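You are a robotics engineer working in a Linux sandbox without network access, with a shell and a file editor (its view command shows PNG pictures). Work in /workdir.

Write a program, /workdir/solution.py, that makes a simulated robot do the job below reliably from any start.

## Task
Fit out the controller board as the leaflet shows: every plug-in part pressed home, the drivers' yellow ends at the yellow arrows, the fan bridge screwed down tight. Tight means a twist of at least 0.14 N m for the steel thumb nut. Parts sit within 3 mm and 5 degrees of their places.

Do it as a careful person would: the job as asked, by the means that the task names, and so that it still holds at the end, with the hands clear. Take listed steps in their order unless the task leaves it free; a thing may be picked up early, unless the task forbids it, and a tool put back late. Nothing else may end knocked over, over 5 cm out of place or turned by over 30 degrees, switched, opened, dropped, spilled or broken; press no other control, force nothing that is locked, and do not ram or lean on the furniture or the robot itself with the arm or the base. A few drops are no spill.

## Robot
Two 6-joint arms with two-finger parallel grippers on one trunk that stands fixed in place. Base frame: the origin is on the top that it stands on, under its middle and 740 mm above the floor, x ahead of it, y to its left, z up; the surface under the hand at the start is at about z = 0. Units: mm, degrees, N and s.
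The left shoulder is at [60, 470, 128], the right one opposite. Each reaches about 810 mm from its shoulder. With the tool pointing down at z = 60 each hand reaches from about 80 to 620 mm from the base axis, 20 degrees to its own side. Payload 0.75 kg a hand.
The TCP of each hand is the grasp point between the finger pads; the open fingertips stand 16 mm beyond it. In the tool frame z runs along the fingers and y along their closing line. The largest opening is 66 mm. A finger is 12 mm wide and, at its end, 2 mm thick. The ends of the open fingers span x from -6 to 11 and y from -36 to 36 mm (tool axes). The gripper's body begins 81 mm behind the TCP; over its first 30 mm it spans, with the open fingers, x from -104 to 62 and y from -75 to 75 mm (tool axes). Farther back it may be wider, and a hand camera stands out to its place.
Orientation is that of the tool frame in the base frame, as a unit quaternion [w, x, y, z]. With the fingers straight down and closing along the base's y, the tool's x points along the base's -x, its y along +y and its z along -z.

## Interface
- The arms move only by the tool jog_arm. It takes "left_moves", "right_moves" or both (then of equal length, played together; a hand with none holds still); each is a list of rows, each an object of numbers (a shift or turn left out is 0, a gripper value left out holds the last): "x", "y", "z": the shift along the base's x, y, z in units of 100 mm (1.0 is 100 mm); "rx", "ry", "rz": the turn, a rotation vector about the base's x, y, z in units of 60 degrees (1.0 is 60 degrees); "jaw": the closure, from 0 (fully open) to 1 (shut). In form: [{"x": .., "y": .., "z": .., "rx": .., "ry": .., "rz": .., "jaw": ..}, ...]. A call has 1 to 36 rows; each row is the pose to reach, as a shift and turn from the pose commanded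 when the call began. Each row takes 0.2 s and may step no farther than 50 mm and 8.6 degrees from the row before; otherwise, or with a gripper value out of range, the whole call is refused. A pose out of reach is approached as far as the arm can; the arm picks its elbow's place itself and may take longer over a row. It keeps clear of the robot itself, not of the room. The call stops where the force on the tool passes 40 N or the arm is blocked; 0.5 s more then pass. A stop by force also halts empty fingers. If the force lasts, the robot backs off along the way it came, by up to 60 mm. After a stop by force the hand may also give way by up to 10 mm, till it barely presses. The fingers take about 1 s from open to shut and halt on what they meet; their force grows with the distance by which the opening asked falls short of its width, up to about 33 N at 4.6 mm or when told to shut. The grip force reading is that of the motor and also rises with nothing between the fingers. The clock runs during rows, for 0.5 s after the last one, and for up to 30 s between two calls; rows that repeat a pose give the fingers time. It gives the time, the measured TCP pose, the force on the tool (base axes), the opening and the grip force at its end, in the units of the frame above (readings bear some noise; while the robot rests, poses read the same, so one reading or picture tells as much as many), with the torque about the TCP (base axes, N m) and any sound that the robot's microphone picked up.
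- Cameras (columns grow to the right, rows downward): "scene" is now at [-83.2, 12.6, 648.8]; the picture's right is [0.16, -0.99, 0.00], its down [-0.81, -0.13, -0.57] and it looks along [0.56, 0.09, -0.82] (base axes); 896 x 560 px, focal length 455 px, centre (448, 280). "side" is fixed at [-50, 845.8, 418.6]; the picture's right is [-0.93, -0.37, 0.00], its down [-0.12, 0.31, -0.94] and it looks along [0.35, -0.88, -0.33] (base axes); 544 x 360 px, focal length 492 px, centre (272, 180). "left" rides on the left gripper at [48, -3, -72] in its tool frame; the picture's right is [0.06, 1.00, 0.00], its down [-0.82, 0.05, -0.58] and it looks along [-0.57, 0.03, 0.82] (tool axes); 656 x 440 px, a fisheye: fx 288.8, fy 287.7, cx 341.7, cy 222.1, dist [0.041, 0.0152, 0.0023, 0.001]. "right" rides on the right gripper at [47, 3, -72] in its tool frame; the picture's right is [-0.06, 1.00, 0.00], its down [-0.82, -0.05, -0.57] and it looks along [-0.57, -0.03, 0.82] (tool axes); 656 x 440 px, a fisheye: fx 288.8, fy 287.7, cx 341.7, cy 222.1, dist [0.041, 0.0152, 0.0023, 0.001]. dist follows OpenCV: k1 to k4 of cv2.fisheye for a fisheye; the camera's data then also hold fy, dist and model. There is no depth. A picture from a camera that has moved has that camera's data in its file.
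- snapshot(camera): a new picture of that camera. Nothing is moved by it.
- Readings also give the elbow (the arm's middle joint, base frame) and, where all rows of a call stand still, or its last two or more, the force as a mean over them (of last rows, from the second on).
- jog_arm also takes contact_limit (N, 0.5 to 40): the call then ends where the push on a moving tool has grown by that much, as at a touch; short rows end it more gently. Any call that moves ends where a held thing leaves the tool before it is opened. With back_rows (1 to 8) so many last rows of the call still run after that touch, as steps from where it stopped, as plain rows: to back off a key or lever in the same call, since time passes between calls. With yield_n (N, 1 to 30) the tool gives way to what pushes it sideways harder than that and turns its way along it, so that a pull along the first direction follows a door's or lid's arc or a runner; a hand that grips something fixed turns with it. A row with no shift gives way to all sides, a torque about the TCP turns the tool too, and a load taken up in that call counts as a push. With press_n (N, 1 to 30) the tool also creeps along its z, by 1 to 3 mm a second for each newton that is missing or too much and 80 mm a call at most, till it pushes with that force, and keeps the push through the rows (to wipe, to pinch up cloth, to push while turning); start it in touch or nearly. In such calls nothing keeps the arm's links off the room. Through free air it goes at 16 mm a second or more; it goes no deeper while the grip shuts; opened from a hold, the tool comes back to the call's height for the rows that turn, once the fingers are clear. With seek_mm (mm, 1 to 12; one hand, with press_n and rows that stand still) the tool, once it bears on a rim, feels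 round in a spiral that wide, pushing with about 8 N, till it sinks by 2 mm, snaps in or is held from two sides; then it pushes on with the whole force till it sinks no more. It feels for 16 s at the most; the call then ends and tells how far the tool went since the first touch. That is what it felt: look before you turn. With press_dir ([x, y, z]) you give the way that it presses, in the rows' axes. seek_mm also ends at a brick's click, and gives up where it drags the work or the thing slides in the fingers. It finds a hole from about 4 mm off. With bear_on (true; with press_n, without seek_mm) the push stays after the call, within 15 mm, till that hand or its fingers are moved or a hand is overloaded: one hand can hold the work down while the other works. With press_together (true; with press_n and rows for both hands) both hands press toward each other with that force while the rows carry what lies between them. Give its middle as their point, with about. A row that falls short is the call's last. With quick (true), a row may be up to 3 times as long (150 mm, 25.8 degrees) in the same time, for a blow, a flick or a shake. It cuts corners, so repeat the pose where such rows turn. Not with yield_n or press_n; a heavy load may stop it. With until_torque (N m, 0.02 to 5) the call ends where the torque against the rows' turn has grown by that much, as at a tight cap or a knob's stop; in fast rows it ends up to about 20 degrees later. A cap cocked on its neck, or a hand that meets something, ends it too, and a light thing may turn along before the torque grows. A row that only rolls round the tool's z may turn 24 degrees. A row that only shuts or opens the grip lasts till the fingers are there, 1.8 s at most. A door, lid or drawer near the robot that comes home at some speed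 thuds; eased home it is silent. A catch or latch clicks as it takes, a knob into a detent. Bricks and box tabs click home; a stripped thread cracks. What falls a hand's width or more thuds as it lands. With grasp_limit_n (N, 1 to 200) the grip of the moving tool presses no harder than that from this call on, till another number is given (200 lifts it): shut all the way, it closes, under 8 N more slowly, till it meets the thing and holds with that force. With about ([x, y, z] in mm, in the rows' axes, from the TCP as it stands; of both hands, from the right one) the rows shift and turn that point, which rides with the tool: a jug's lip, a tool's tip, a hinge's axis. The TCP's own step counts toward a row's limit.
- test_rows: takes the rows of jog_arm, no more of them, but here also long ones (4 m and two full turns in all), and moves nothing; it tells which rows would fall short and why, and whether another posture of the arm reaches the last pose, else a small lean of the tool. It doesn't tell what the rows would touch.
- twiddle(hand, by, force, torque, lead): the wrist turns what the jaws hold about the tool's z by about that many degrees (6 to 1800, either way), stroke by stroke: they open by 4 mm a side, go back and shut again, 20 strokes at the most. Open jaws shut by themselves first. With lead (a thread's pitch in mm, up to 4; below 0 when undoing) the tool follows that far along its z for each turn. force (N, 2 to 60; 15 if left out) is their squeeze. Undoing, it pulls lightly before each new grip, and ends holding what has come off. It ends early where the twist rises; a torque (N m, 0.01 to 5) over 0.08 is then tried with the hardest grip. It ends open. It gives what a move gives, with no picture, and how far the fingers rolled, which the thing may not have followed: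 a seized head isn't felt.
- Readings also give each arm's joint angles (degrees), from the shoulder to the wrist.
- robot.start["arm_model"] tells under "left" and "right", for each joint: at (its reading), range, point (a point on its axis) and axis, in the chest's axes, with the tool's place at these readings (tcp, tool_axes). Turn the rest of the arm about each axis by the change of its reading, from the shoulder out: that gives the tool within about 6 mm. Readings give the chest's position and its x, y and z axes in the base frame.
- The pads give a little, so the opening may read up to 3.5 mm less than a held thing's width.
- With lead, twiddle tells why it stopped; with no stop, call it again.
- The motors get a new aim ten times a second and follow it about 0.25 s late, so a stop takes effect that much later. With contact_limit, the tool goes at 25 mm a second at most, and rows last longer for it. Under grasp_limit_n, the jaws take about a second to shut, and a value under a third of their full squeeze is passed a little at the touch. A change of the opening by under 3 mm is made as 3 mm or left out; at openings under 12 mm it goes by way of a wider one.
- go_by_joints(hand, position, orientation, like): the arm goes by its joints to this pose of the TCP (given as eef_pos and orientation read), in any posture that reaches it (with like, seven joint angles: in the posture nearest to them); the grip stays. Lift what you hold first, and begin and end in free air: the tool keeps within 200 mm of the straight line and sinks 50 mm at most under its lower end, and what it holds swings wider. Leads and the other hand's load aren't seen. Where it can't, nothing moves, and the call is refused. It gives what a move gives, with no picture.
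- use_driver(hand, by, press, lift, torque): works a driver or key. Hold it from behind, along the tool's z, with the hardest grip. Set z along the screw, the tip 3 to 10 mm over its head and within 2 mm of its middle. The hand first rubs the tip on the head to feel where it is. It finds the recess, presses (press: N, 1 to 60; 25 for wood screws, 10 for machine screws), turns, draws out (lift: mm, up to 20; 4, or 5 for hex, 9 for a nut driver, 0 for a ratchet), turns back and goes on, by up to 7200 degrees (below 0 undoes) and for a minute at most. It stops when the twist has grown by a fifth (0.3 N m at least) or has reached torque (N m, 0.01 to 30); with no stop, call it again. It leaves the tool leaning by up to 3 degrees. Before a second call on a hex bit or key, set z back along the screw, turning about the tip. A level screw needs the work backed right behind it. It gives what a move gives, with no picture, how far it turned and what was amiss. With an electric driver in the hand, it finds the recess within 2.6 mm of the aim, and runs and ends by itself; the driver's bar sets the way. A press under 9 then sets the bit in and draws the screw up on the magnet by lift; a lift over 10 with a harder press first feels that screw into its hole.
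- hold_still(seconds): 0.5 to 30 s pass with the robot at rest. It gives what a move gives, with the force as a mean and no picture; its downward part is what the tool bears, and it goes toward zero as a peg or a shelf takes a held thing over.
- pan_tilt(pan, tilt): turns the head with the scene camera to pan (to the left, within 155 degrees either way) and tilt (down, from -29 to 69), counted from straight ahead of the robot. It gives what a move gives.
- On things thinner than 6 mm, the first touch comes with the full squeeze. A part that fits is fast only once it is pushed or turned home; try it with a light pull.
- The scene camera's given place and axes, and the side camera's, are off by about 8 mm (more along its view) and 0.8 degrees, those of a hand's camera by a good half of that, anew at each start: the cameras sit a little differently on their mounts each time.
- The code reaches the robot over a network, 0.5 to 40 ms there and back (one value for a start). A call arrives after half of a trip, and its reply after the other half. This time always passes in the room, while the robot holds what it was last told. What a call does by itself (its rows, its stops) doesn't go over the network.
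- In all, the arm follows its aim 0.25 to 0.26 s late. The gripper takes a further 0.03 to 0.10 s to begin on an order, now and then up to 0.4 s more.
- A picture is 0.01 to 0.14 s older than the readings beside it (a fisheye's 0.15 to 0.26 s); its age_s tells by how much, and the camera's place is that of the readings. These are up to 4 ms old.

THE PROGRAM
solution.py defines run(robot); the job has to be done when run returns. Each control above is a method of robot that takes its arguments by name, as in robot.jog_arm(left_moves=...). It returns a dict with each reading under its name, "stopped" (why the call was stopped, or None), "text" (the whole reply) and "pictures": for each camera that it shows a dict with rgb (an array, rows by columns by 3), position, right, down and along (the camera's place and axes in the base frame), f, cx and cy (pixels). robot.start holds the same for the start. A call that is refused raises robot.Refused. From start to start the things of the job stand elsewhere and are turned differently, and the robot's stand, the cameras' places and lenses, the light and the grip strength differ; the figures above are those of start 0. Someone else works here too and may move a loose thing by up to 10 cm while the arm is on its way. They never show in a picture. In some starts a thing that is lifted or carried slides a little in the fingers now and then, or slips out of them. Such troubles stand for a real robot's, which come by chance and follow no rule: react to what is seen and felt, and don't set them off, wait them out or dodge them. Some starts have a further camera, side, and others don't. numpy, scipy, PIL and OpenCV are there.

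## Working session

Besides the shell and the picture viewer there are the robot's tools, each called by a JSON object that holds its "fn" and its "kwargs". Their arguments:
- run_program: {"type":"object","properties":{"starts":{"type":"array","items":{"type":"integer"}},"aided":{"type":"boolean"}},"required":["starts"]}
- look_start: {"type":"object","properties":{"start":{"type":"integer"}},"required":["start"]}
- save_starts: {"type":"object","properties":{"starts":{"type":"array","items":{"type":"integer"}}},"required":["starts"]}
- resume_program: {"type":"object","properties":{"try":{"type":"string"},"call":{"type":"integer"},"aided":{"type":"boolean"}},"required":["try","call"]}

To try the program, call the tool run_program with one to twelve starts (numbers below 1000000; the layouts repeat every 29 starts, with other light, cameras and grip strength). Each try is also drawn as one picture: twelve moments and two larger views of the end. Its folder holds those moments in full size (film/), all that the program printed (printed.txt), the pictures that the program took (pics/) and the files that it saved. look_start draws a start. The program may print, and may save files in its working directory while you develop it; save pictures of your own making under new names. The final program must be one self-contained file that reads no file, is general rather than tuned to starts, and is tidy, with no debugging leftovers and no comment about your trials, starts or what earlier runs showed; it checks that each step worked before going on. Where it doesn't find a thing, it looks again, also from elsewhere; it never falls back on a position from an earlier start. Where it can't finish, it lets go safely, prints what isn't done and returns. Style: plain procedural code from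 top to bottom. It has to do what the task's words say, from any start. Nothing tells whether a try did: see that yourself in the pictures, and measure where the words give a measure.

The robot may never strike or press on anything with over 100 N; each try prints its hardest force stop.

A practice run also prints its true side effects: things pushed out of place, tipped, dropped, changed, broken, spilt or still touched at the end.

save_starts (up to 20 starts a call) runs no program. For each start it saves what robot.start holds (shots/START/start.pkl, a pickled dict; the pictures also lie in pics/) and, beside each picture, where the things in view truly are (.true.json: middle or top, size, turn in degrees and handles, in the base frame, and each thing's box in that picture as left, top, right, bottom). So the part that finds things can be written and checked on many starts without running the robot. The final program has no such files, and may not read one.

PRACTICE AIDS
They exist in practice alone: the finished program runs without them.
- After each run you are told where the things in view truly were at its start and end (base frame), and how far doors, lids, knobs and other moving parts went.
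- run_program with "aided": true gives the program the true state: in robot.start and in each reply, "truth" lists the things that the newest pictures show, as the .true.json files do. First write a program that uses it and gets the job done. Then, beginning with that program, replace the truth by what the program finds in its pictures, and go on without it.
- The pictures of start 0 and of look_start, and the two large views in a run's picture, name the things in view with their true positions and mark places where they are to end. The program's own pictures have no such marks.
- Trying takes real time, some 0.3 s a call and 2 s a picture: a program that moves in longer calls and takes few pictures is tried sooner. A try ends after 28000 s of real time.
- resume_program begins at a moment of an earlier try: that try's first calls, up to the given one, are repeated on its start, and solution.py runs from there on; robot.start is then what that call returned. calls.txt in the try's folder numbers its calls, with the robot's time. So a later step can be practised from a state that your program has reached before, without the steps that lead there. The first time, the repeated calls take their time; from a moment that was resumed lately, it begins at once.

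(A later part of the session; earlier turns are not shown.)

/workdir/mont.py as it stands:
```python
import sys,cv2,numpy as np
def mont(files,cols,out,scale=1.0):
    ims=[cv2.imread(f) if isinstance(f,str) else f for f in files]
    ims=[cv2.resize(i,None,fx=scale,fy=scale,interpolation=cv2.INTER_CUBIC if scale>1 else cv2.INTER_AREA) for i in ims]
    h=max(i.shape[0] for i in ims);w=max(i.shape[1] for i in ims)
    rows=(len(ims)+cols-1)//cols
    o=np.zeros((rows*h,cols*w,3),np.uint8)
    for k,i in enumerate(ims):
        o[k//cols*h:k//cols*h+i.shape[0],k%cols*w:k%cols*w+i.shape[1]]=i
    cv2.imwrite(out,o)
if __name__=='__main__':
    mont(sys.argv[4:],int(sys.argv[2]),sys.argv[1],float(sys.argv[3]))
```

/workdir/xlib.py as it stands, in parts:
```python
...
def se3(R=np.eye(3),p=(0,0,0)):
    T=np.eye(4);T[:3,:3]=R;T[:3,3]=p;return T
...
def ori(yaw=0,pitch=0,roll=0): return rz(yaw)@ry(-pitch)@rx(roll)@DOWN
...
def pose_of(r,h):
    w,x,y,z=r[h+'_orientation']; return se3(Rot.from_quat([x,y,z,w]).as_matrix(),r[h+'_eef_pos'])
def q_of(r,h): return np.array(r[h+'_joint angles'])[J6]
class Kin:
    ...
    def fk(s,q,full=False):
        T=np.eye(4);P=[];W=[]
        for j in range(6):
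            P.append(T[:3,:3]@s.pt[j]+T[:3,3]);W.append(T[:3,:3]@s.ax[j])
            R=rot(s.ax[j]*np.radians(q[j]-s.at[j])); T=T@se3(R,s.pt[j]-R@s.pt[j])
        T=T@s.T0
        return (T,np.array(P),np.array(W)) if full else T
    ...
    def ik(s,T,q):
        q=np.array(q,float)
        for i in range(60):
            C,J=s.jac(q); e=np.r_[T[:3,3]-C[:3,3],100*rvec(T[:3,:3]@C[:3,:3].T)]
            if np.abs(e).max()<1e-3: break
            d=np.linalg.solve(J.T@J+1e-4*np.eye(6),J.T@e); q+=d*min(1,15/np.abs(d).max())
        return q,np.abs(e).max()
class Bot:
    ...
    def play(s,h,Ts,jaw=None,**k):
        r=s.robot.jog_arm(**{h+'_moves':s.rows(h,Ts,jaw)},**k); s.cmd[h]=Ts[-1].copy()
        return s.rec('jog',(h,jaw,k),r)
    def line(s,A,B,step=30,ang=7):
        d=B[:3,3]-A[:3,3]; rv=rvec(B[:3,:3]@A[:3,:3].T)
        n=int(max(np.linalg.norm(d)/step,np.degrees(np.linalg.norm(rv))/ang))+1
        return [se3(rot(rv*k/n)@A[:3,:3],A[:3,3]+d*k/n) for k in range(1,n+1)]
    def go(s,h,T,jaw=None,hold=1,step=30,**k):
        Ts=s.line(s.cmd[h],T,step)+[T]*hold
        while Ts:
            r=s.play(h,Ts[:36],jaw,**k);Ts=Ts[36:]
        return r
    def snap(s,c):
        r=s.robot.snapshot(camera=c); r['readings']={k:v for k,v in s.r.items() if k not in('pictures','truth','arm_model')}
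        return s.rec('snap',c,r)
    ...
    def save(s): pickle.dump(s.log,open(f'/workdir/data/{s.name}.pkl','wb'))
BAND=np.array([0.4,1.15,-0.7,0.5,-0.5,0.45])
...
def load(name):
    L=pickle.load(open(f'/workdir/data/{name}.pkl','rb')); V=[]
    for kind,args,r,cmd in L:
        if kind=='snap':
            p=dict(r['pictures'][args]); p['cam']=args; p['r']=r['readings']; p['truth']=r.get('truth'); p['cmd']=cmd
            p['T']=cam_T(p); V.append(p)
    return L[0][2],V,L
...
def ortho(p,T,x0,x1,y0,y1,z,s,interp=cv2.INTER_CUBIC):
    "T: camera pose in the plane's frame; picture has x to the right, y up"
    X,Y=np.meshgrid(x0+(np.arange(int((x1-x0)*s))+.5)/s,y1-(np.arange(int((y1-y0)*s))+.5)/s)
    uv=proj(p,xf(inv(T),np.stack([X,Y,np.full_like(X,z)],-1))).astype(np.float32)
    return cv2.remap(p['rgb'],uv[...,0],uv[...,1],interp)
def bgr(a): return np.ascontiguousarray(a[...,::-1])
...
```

View /workdir/v/m1.png

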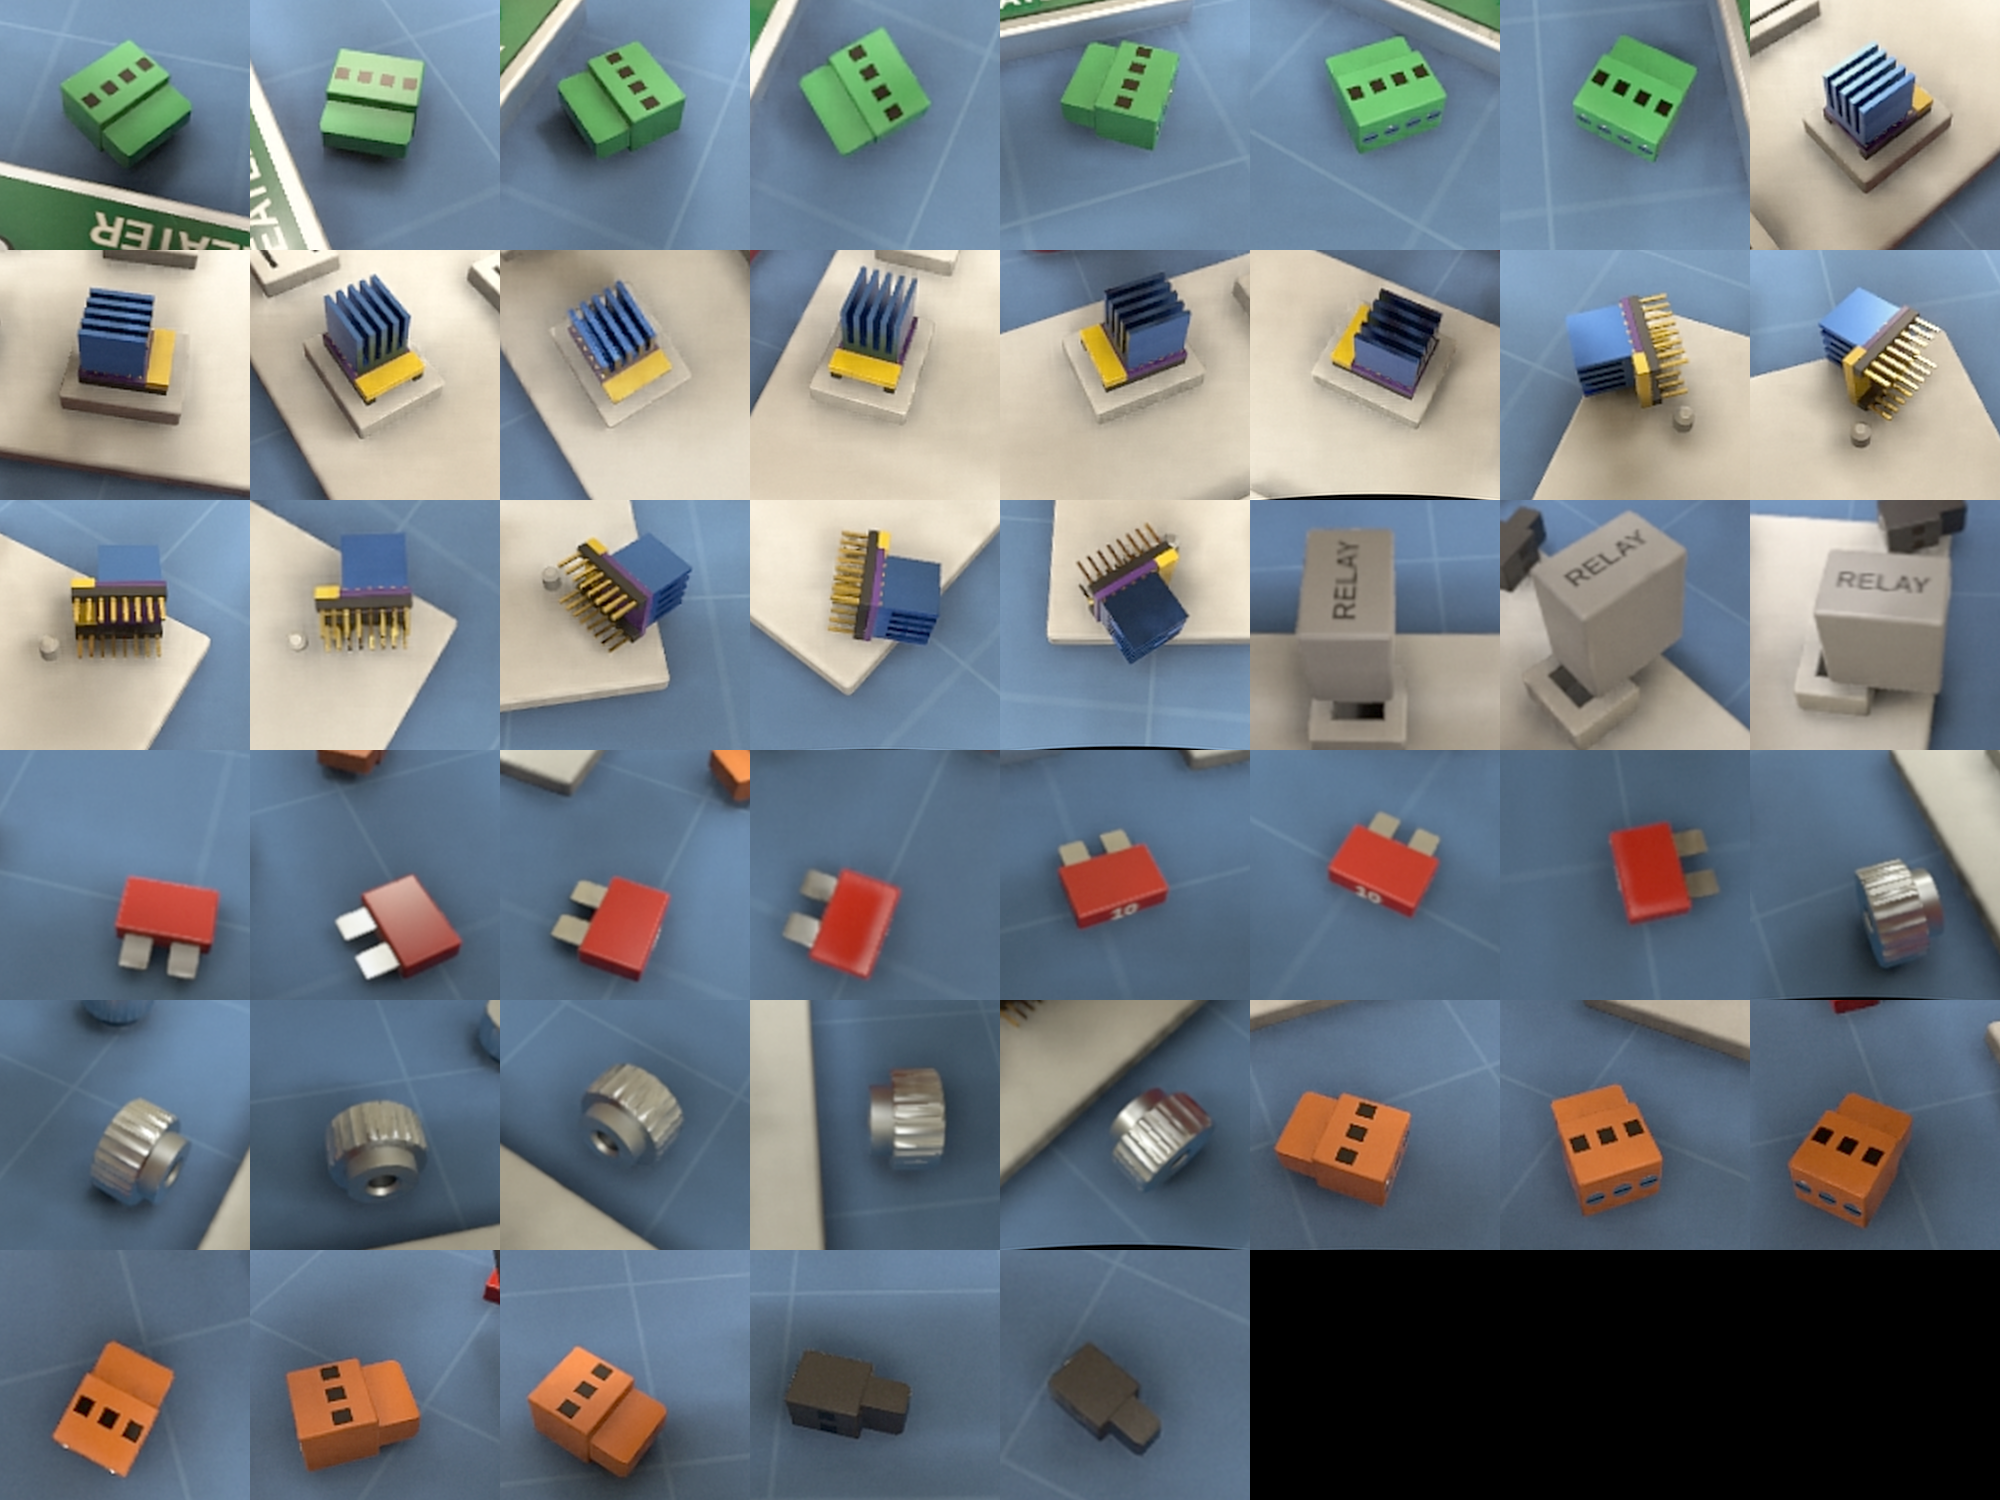

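```bash
cd /workdir; python3 - <<'E'
from xlib import *
from mont import mont
s,V,L=load('views1')
p=V[7]
a=ortho(p,p['T'],200,380,60,300,8,5)
s,V2,L=load('close12')
p=V2[1]; g=p['rgb'].astype(np.float32); l=np.log(g+8); r=cv2.GaussianBlur(l[...,0],(0,0),1)-cv2.GaussianBlur(l[...,0],(0,0),3)
b=np.clip(128+r*2000,0,255).astype(np.uint8)
p=V[12]; g=p['rgb'].astype(np.float32); l=np.log(g+8); r=cv2.GaussianBlur(l[...,0],(0,0),1)-cv2.GaussianBlur(l[...,0],(0,0),3)
c=np.clip(128+r*2000,0,255).astype(np.uint8)
mont([bgr(a),cv2.resize(np.vstack([np.dstack([b]*3),np.dstack([c]*3)]),None,fx=1.36,fy=1.36)],2,'v/m1.png')
E
```

```text
(no output)
```

View /workdir/v/m1.png

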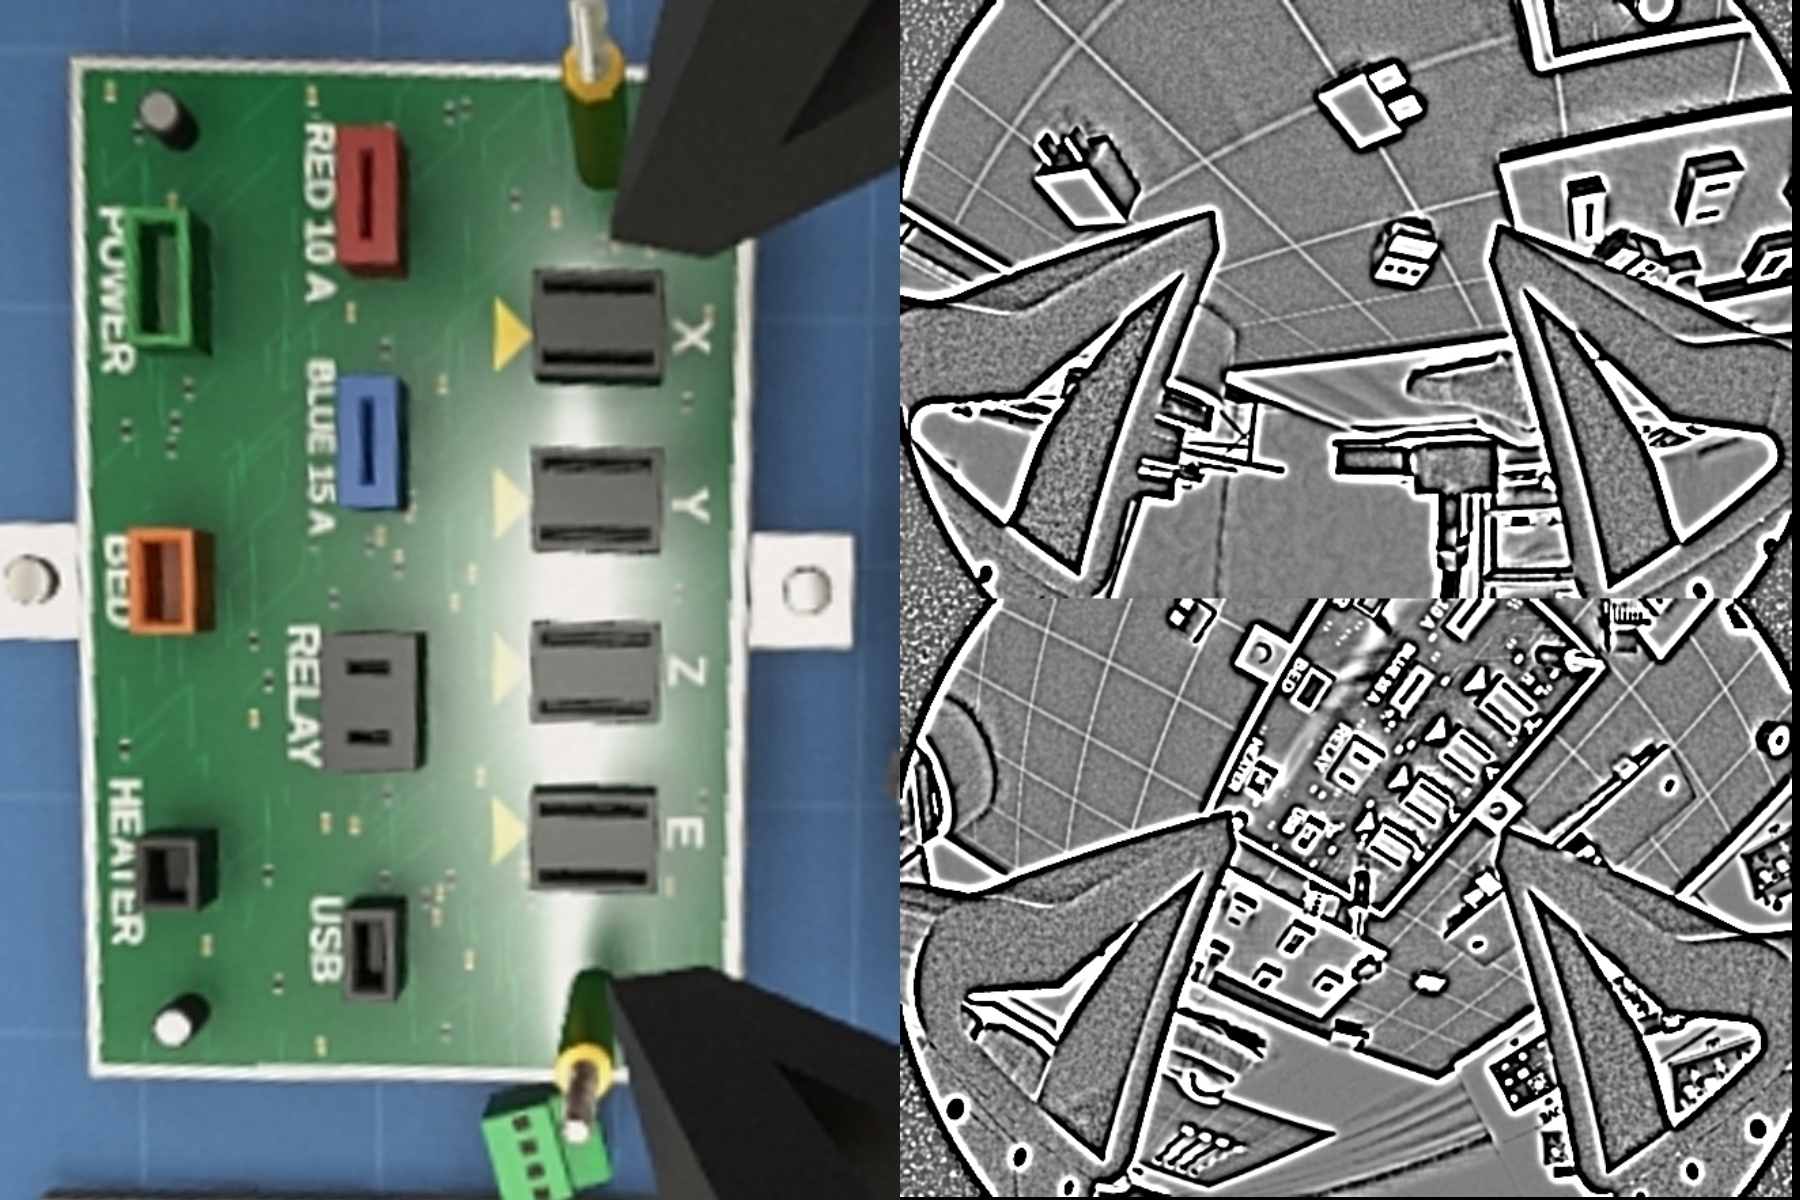

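```bash
cd /workdir; cat > solution.py <<'E'
import sys; sys.path.insert(0,'/workdir')
from xlib import *
def frame(z,x):
    z=np.array(z,float)/np.linalg.norm(z); x=np.array(x,float); x-=z*(x@z); x/=np.linalg.norm(x); return np.array([x,np.cross(z,x),z]).T
def run(robot):
    b=Bot(robot,'grip')
    def rep(h,tag):
        K=b.kin[h];r=b.r; q=q_of(r,h); qc,_=K.ik(b.cmd[h],q); P=pose_of(r,h); qp,_=K.ik(P,q)
        print('%-8s'%(tag),'dq',qp-qc,'dp',P[:3,3]-b.cmd[h][:3,3],'q',q)
    def jaw(h,j): b.play(h,[b.cmd[h]]*2,j); print('jaw',j,b.r[h+'_finger_gap'],b.r[h+'_gripper_force'],b.r['t'])
    h='left';K=b.kin[h]
    b.go(h,se3(ori(0,50),[400,200,300]))
    for j in (0,0.2,0.4,0.6,0.8,0.9,1.0,0.7,0.3,0): jaw(h,j); b.snap(h)
    T0=se3(ori(),[200,170,110]); b.go(h,T0); q0,_=K.ik(T0,q_of(b.r,h))
    for amps in ([2.2,2.2,-2,-2,1.8,1.8,-1.6,-1.6,1.4,1.4,-1.2,-1.2,1,1,-.8,-.8,0],[3.5,-3.2,2.9,-2.6,2.3,-2,1.7,-1.4,1.1,-.8,0],[1.5,1.5,1.5,-1.2,-1.2,-1.2,1,1,1,0]):
        for s in (1,-1,1,-1):
            b.go(h,K.fk(q0+3*s*np.array([1,1,-1,1,-1,1])),hold=0)
            b.play(h,b.line(b.cmd[h],T0)+[K.fk(q0+a*BAND) for a in amps]); rep(h,f'd{s}'); b.snap(h)
    b.go('left',se3(ori(-45),[240,90,130]))
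    R=frame([0,1,0.1],[0,0,1])
    b.go('right',se3(ori(45,45),[300,-250,220]))
    b.go('right',se3(R,[240,-60,170])); rep('right','r')
    for yaw in (0,-45,-90,-135,-180):
        b.go('left',se3(ori(yaw),[240,90,130]),jaw=0.,hold=3); b.snap('right')
    b.go('right',se3(frame([0,1,-0.1],[0,0,1]),[240,20,125]))
    for yaw in (-180,-135,-90,-45,0,45):
        b.go('left',se3(ori(yaw),[240,100,130]),jaw=0.7,hold=3); b.snap('right'); b.snap('left')
    b.go('right',se3(R,[240,-120,220]))
    for yaw in (0,-90,-180):
        b.go('left',se3(ori(yaw),[240,130,100]),jaw=0.,hold=3); b.snap('right')
    b.save()
E
```

```text
(no output)
```

{"fn": "run_program", "kwargs": {"starts": [15]}}

```text
start 15: the program ran to its end; ended at 120 s after 97 calls; force stops 0; side effects: none; picture: runs/009_start15/film.png
truly, at the start (base frame, mm): fan bridge middle [374.0, 166.0, 22.0], turned 84.0 degrees; stepper driver middle [309.0, 363.0, 14.0], turned 84.0 degrees; stepper driver middle [290.0, 322.0, 18.0], turned -90.0 degrees; stepper driver middle [363.0, 394.0, 14.0], turned -120.0 degrees; stepper driver middle [340.0, 322.0, 18.0], turned -90.0 degrees; red fuse middle [28.0, 73.0, 3.0], turned -28.0 degrees; blue fuse middle [133.0, 194.0, 3.0], turned 123.0 degrees; grey relay middle [350.0, -97.0, 8.0], turned -66.0 degrees; memory stick middle [298.0, -22.0, 28.0], turned -90.0 degrees; green terminal plug middle [280.0, 12.0, 12.0], turned 129.0 degrees; orange terminal plug middle [267.0, -83.0, 6.0], turned -141.0 degrees; black terminal plug middle [372.0, -36.0, 11.0], turned 28.0 degrees; steel thumb nut middle [196.0, 181.0, 9.0], turned -105.0 degrees; steel thumb nut middle [441.0, 300.0, 7.0], turned -104.0 degrees; driver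 holder middle [290.0, 348.0, 6.0], turned -90.0 degrees; yellow towel middle [247.0, -194.0, 19.0], its own corners [[304.0, -247.0, 1.0], [344.0, -173.0, 1.0], [125.0, -161.0, 1.0], [178.0, -324.0, 1.0]], 27% lying open
truly, at the end (base frame, mm): fan bridge middle [374.0, 166.0, 22.0], turned 84.0 degrees; stepper driver middle [309.0, 363.0, 14.0], turned 84.0 degrees; stepper driver middle [290.0, 322.0, 18.0], turned -90.0 degrees; stepper driver middle [363.0, 394.0, 14.0], turned -120.0 degrees; stepper driver middle [340.0, 322.0, 18.0], turned -90.0 degrees; red fuse middle [28.0, 73.0, 3.0], turned -28.0 degrees; blue fuse middle [133.0, 194.0, 3.0], turned 123.0 degrees; grey relay middle [350.0, -97.0, 8.0], turned -66.0 degrees; memory stick middle [298.0, -22.0, 28.0], turned -90.0 degrees; green terminal plug middle [280.0, 12.0, 12.0], turned 129.0 degrees; orange terminal plug middle [267.0, -83.0, 6.0], turned -141.0 degrees; black terminal plug middle [372.0, -36.0, 11.0], turned 28.0 degrees; steel thumb nut middle [196.0, 181.0, 9.0], turned -105.0 degrees; steel thumb nut middle [441.0, 300.0, 7.0], turned -104.0 degrees; plug holder middle [320.0, 3.0, 8.0], turned -90.0 degrees; bridge rest middle [421.0, 148.0, 6.0], turned -92.0 degrees
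jaw 0 66.1 0.1 3.5
jaw 0.2 52.8 0.0 4.6
jaw 0.4 39.9 0.1 5.7
jaw 0.6 25.8 0.1 6.9
jaw 0.8 12.9 0.0 8.0
jaw 0.9 6.1 0.1 8.9
jaw 1.0 0.0 24.7 10.1
jaw 0.7 20.1 0.2 11.8
jaw 0.3 46.0 0.2 13.1
jaw 0 66.1 0.1 14.4
d1       dq [ 0.5   0.24  0.93 -0.52 -0.13  0.48] dp [-3.1  3.9 -5.8] q [ 65.5  -0.5 115.   -0.5  66.5  65.4]
d-1      dq [ 0.7   0.18  0.54 -0.69  0.12  0.75] dp [-3.1  2.4 -3.6] q [ 65.7  -0.5 114.7  -0.6  66.7  65.6]
d1       dq [ 0.42 -0.08  0.79 -0.86  0.19  0.65] dp [-1.8  4.7 -3.3] q [ 65.4  -0.8 114.9  -0.8  66.9  65.5]
d-1      dq [ 0.45 -0.04  0.92 -0.58  0.02  0.57] dp [-2.8  4.4 -4.1] q [ 65.4  -0.8 115.   -0.5  66.6  65.5]
d1       dq [ 0.39  0.46  0.39 -0.69 -0.01  0.9 ] dp [-1.   2.1 -4.5] q [ 65.3  -0.3 114.6  -0.6  66.6  65.7]
d-1      dq [ 0.49  0.09  0.29 -0.7   0.21  0.66] dp [-1.5  1.9 -1.9] q [ 65.4  -0.7 114.5  -0.6  66.8  65.6]
d1       dq [ 0.39  0.    0.55 -0.64  0.19  0.64] dp [-1.7  3.3 -2.6] q [ 65.4  -0.7 114.7  -0.7  66.8  65.6]
d-1      dq [ 0.3   0.06  0.47 -0.71  0.05  0.47] dp [-0.7  2.8 -2.6] q [ 65.3  -0.7 114.6  -0.6  66.7  65.3]
d1       dq [ 0.53  0.41  0.09 -0.48 -0.07  1.06] dp [-1.5 -0.3 -2.8] q [ 65.5  -0.3 114.2  -0.4  66.6  65.9]
d-1      dq [ 0.33  0.42  0.12 -0.32 -0.17  0.81] dp [-0.9 -0.2 -3. ] q [ 65.3  -0.3 114.2  -0.3  66.6  65.7]
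d1       dq [ 0.35  0.34  0.47 -0.49 -0.38  0.66] dp [-1.   1.1 -4.2] q [ 65.3  -0.4 114.5  -0.4  66.3  65.6]
d-1      dq [ 0.76  0.56  0.23 -0.42 -0.2   1.16] dp [-3.1 -0.6 -4.3] q [ 65.7  -0.2 114.3  -0.4  66.5  66. ]
r        dq [-0.19 -1.61 -0.18 -1.1  -2.58  1.24] dp [ 0.9 -0.1  3.4] q [ 49.4  11.1 136.3 136.4  69.9  21.6]
```

```bash
cd /workdir; python3 - <<'E'
from xlib import *
from mont import mont
s,V,L=load('grip')
g=lambda a:bgr((255*(a/255.)**0.55).astype(np.uint8))
R=[p for p in V if p['cam']=='right']
mont([g(p['rgb']) for p in R[:3]+R[4:12]+R[12:13]],3,'v/m1.png')
mont([g(V[i]['rgb']) for i in (0,2,4,6)],2,'v/m2.png',1.5)
E
```

```text
(no output)
```

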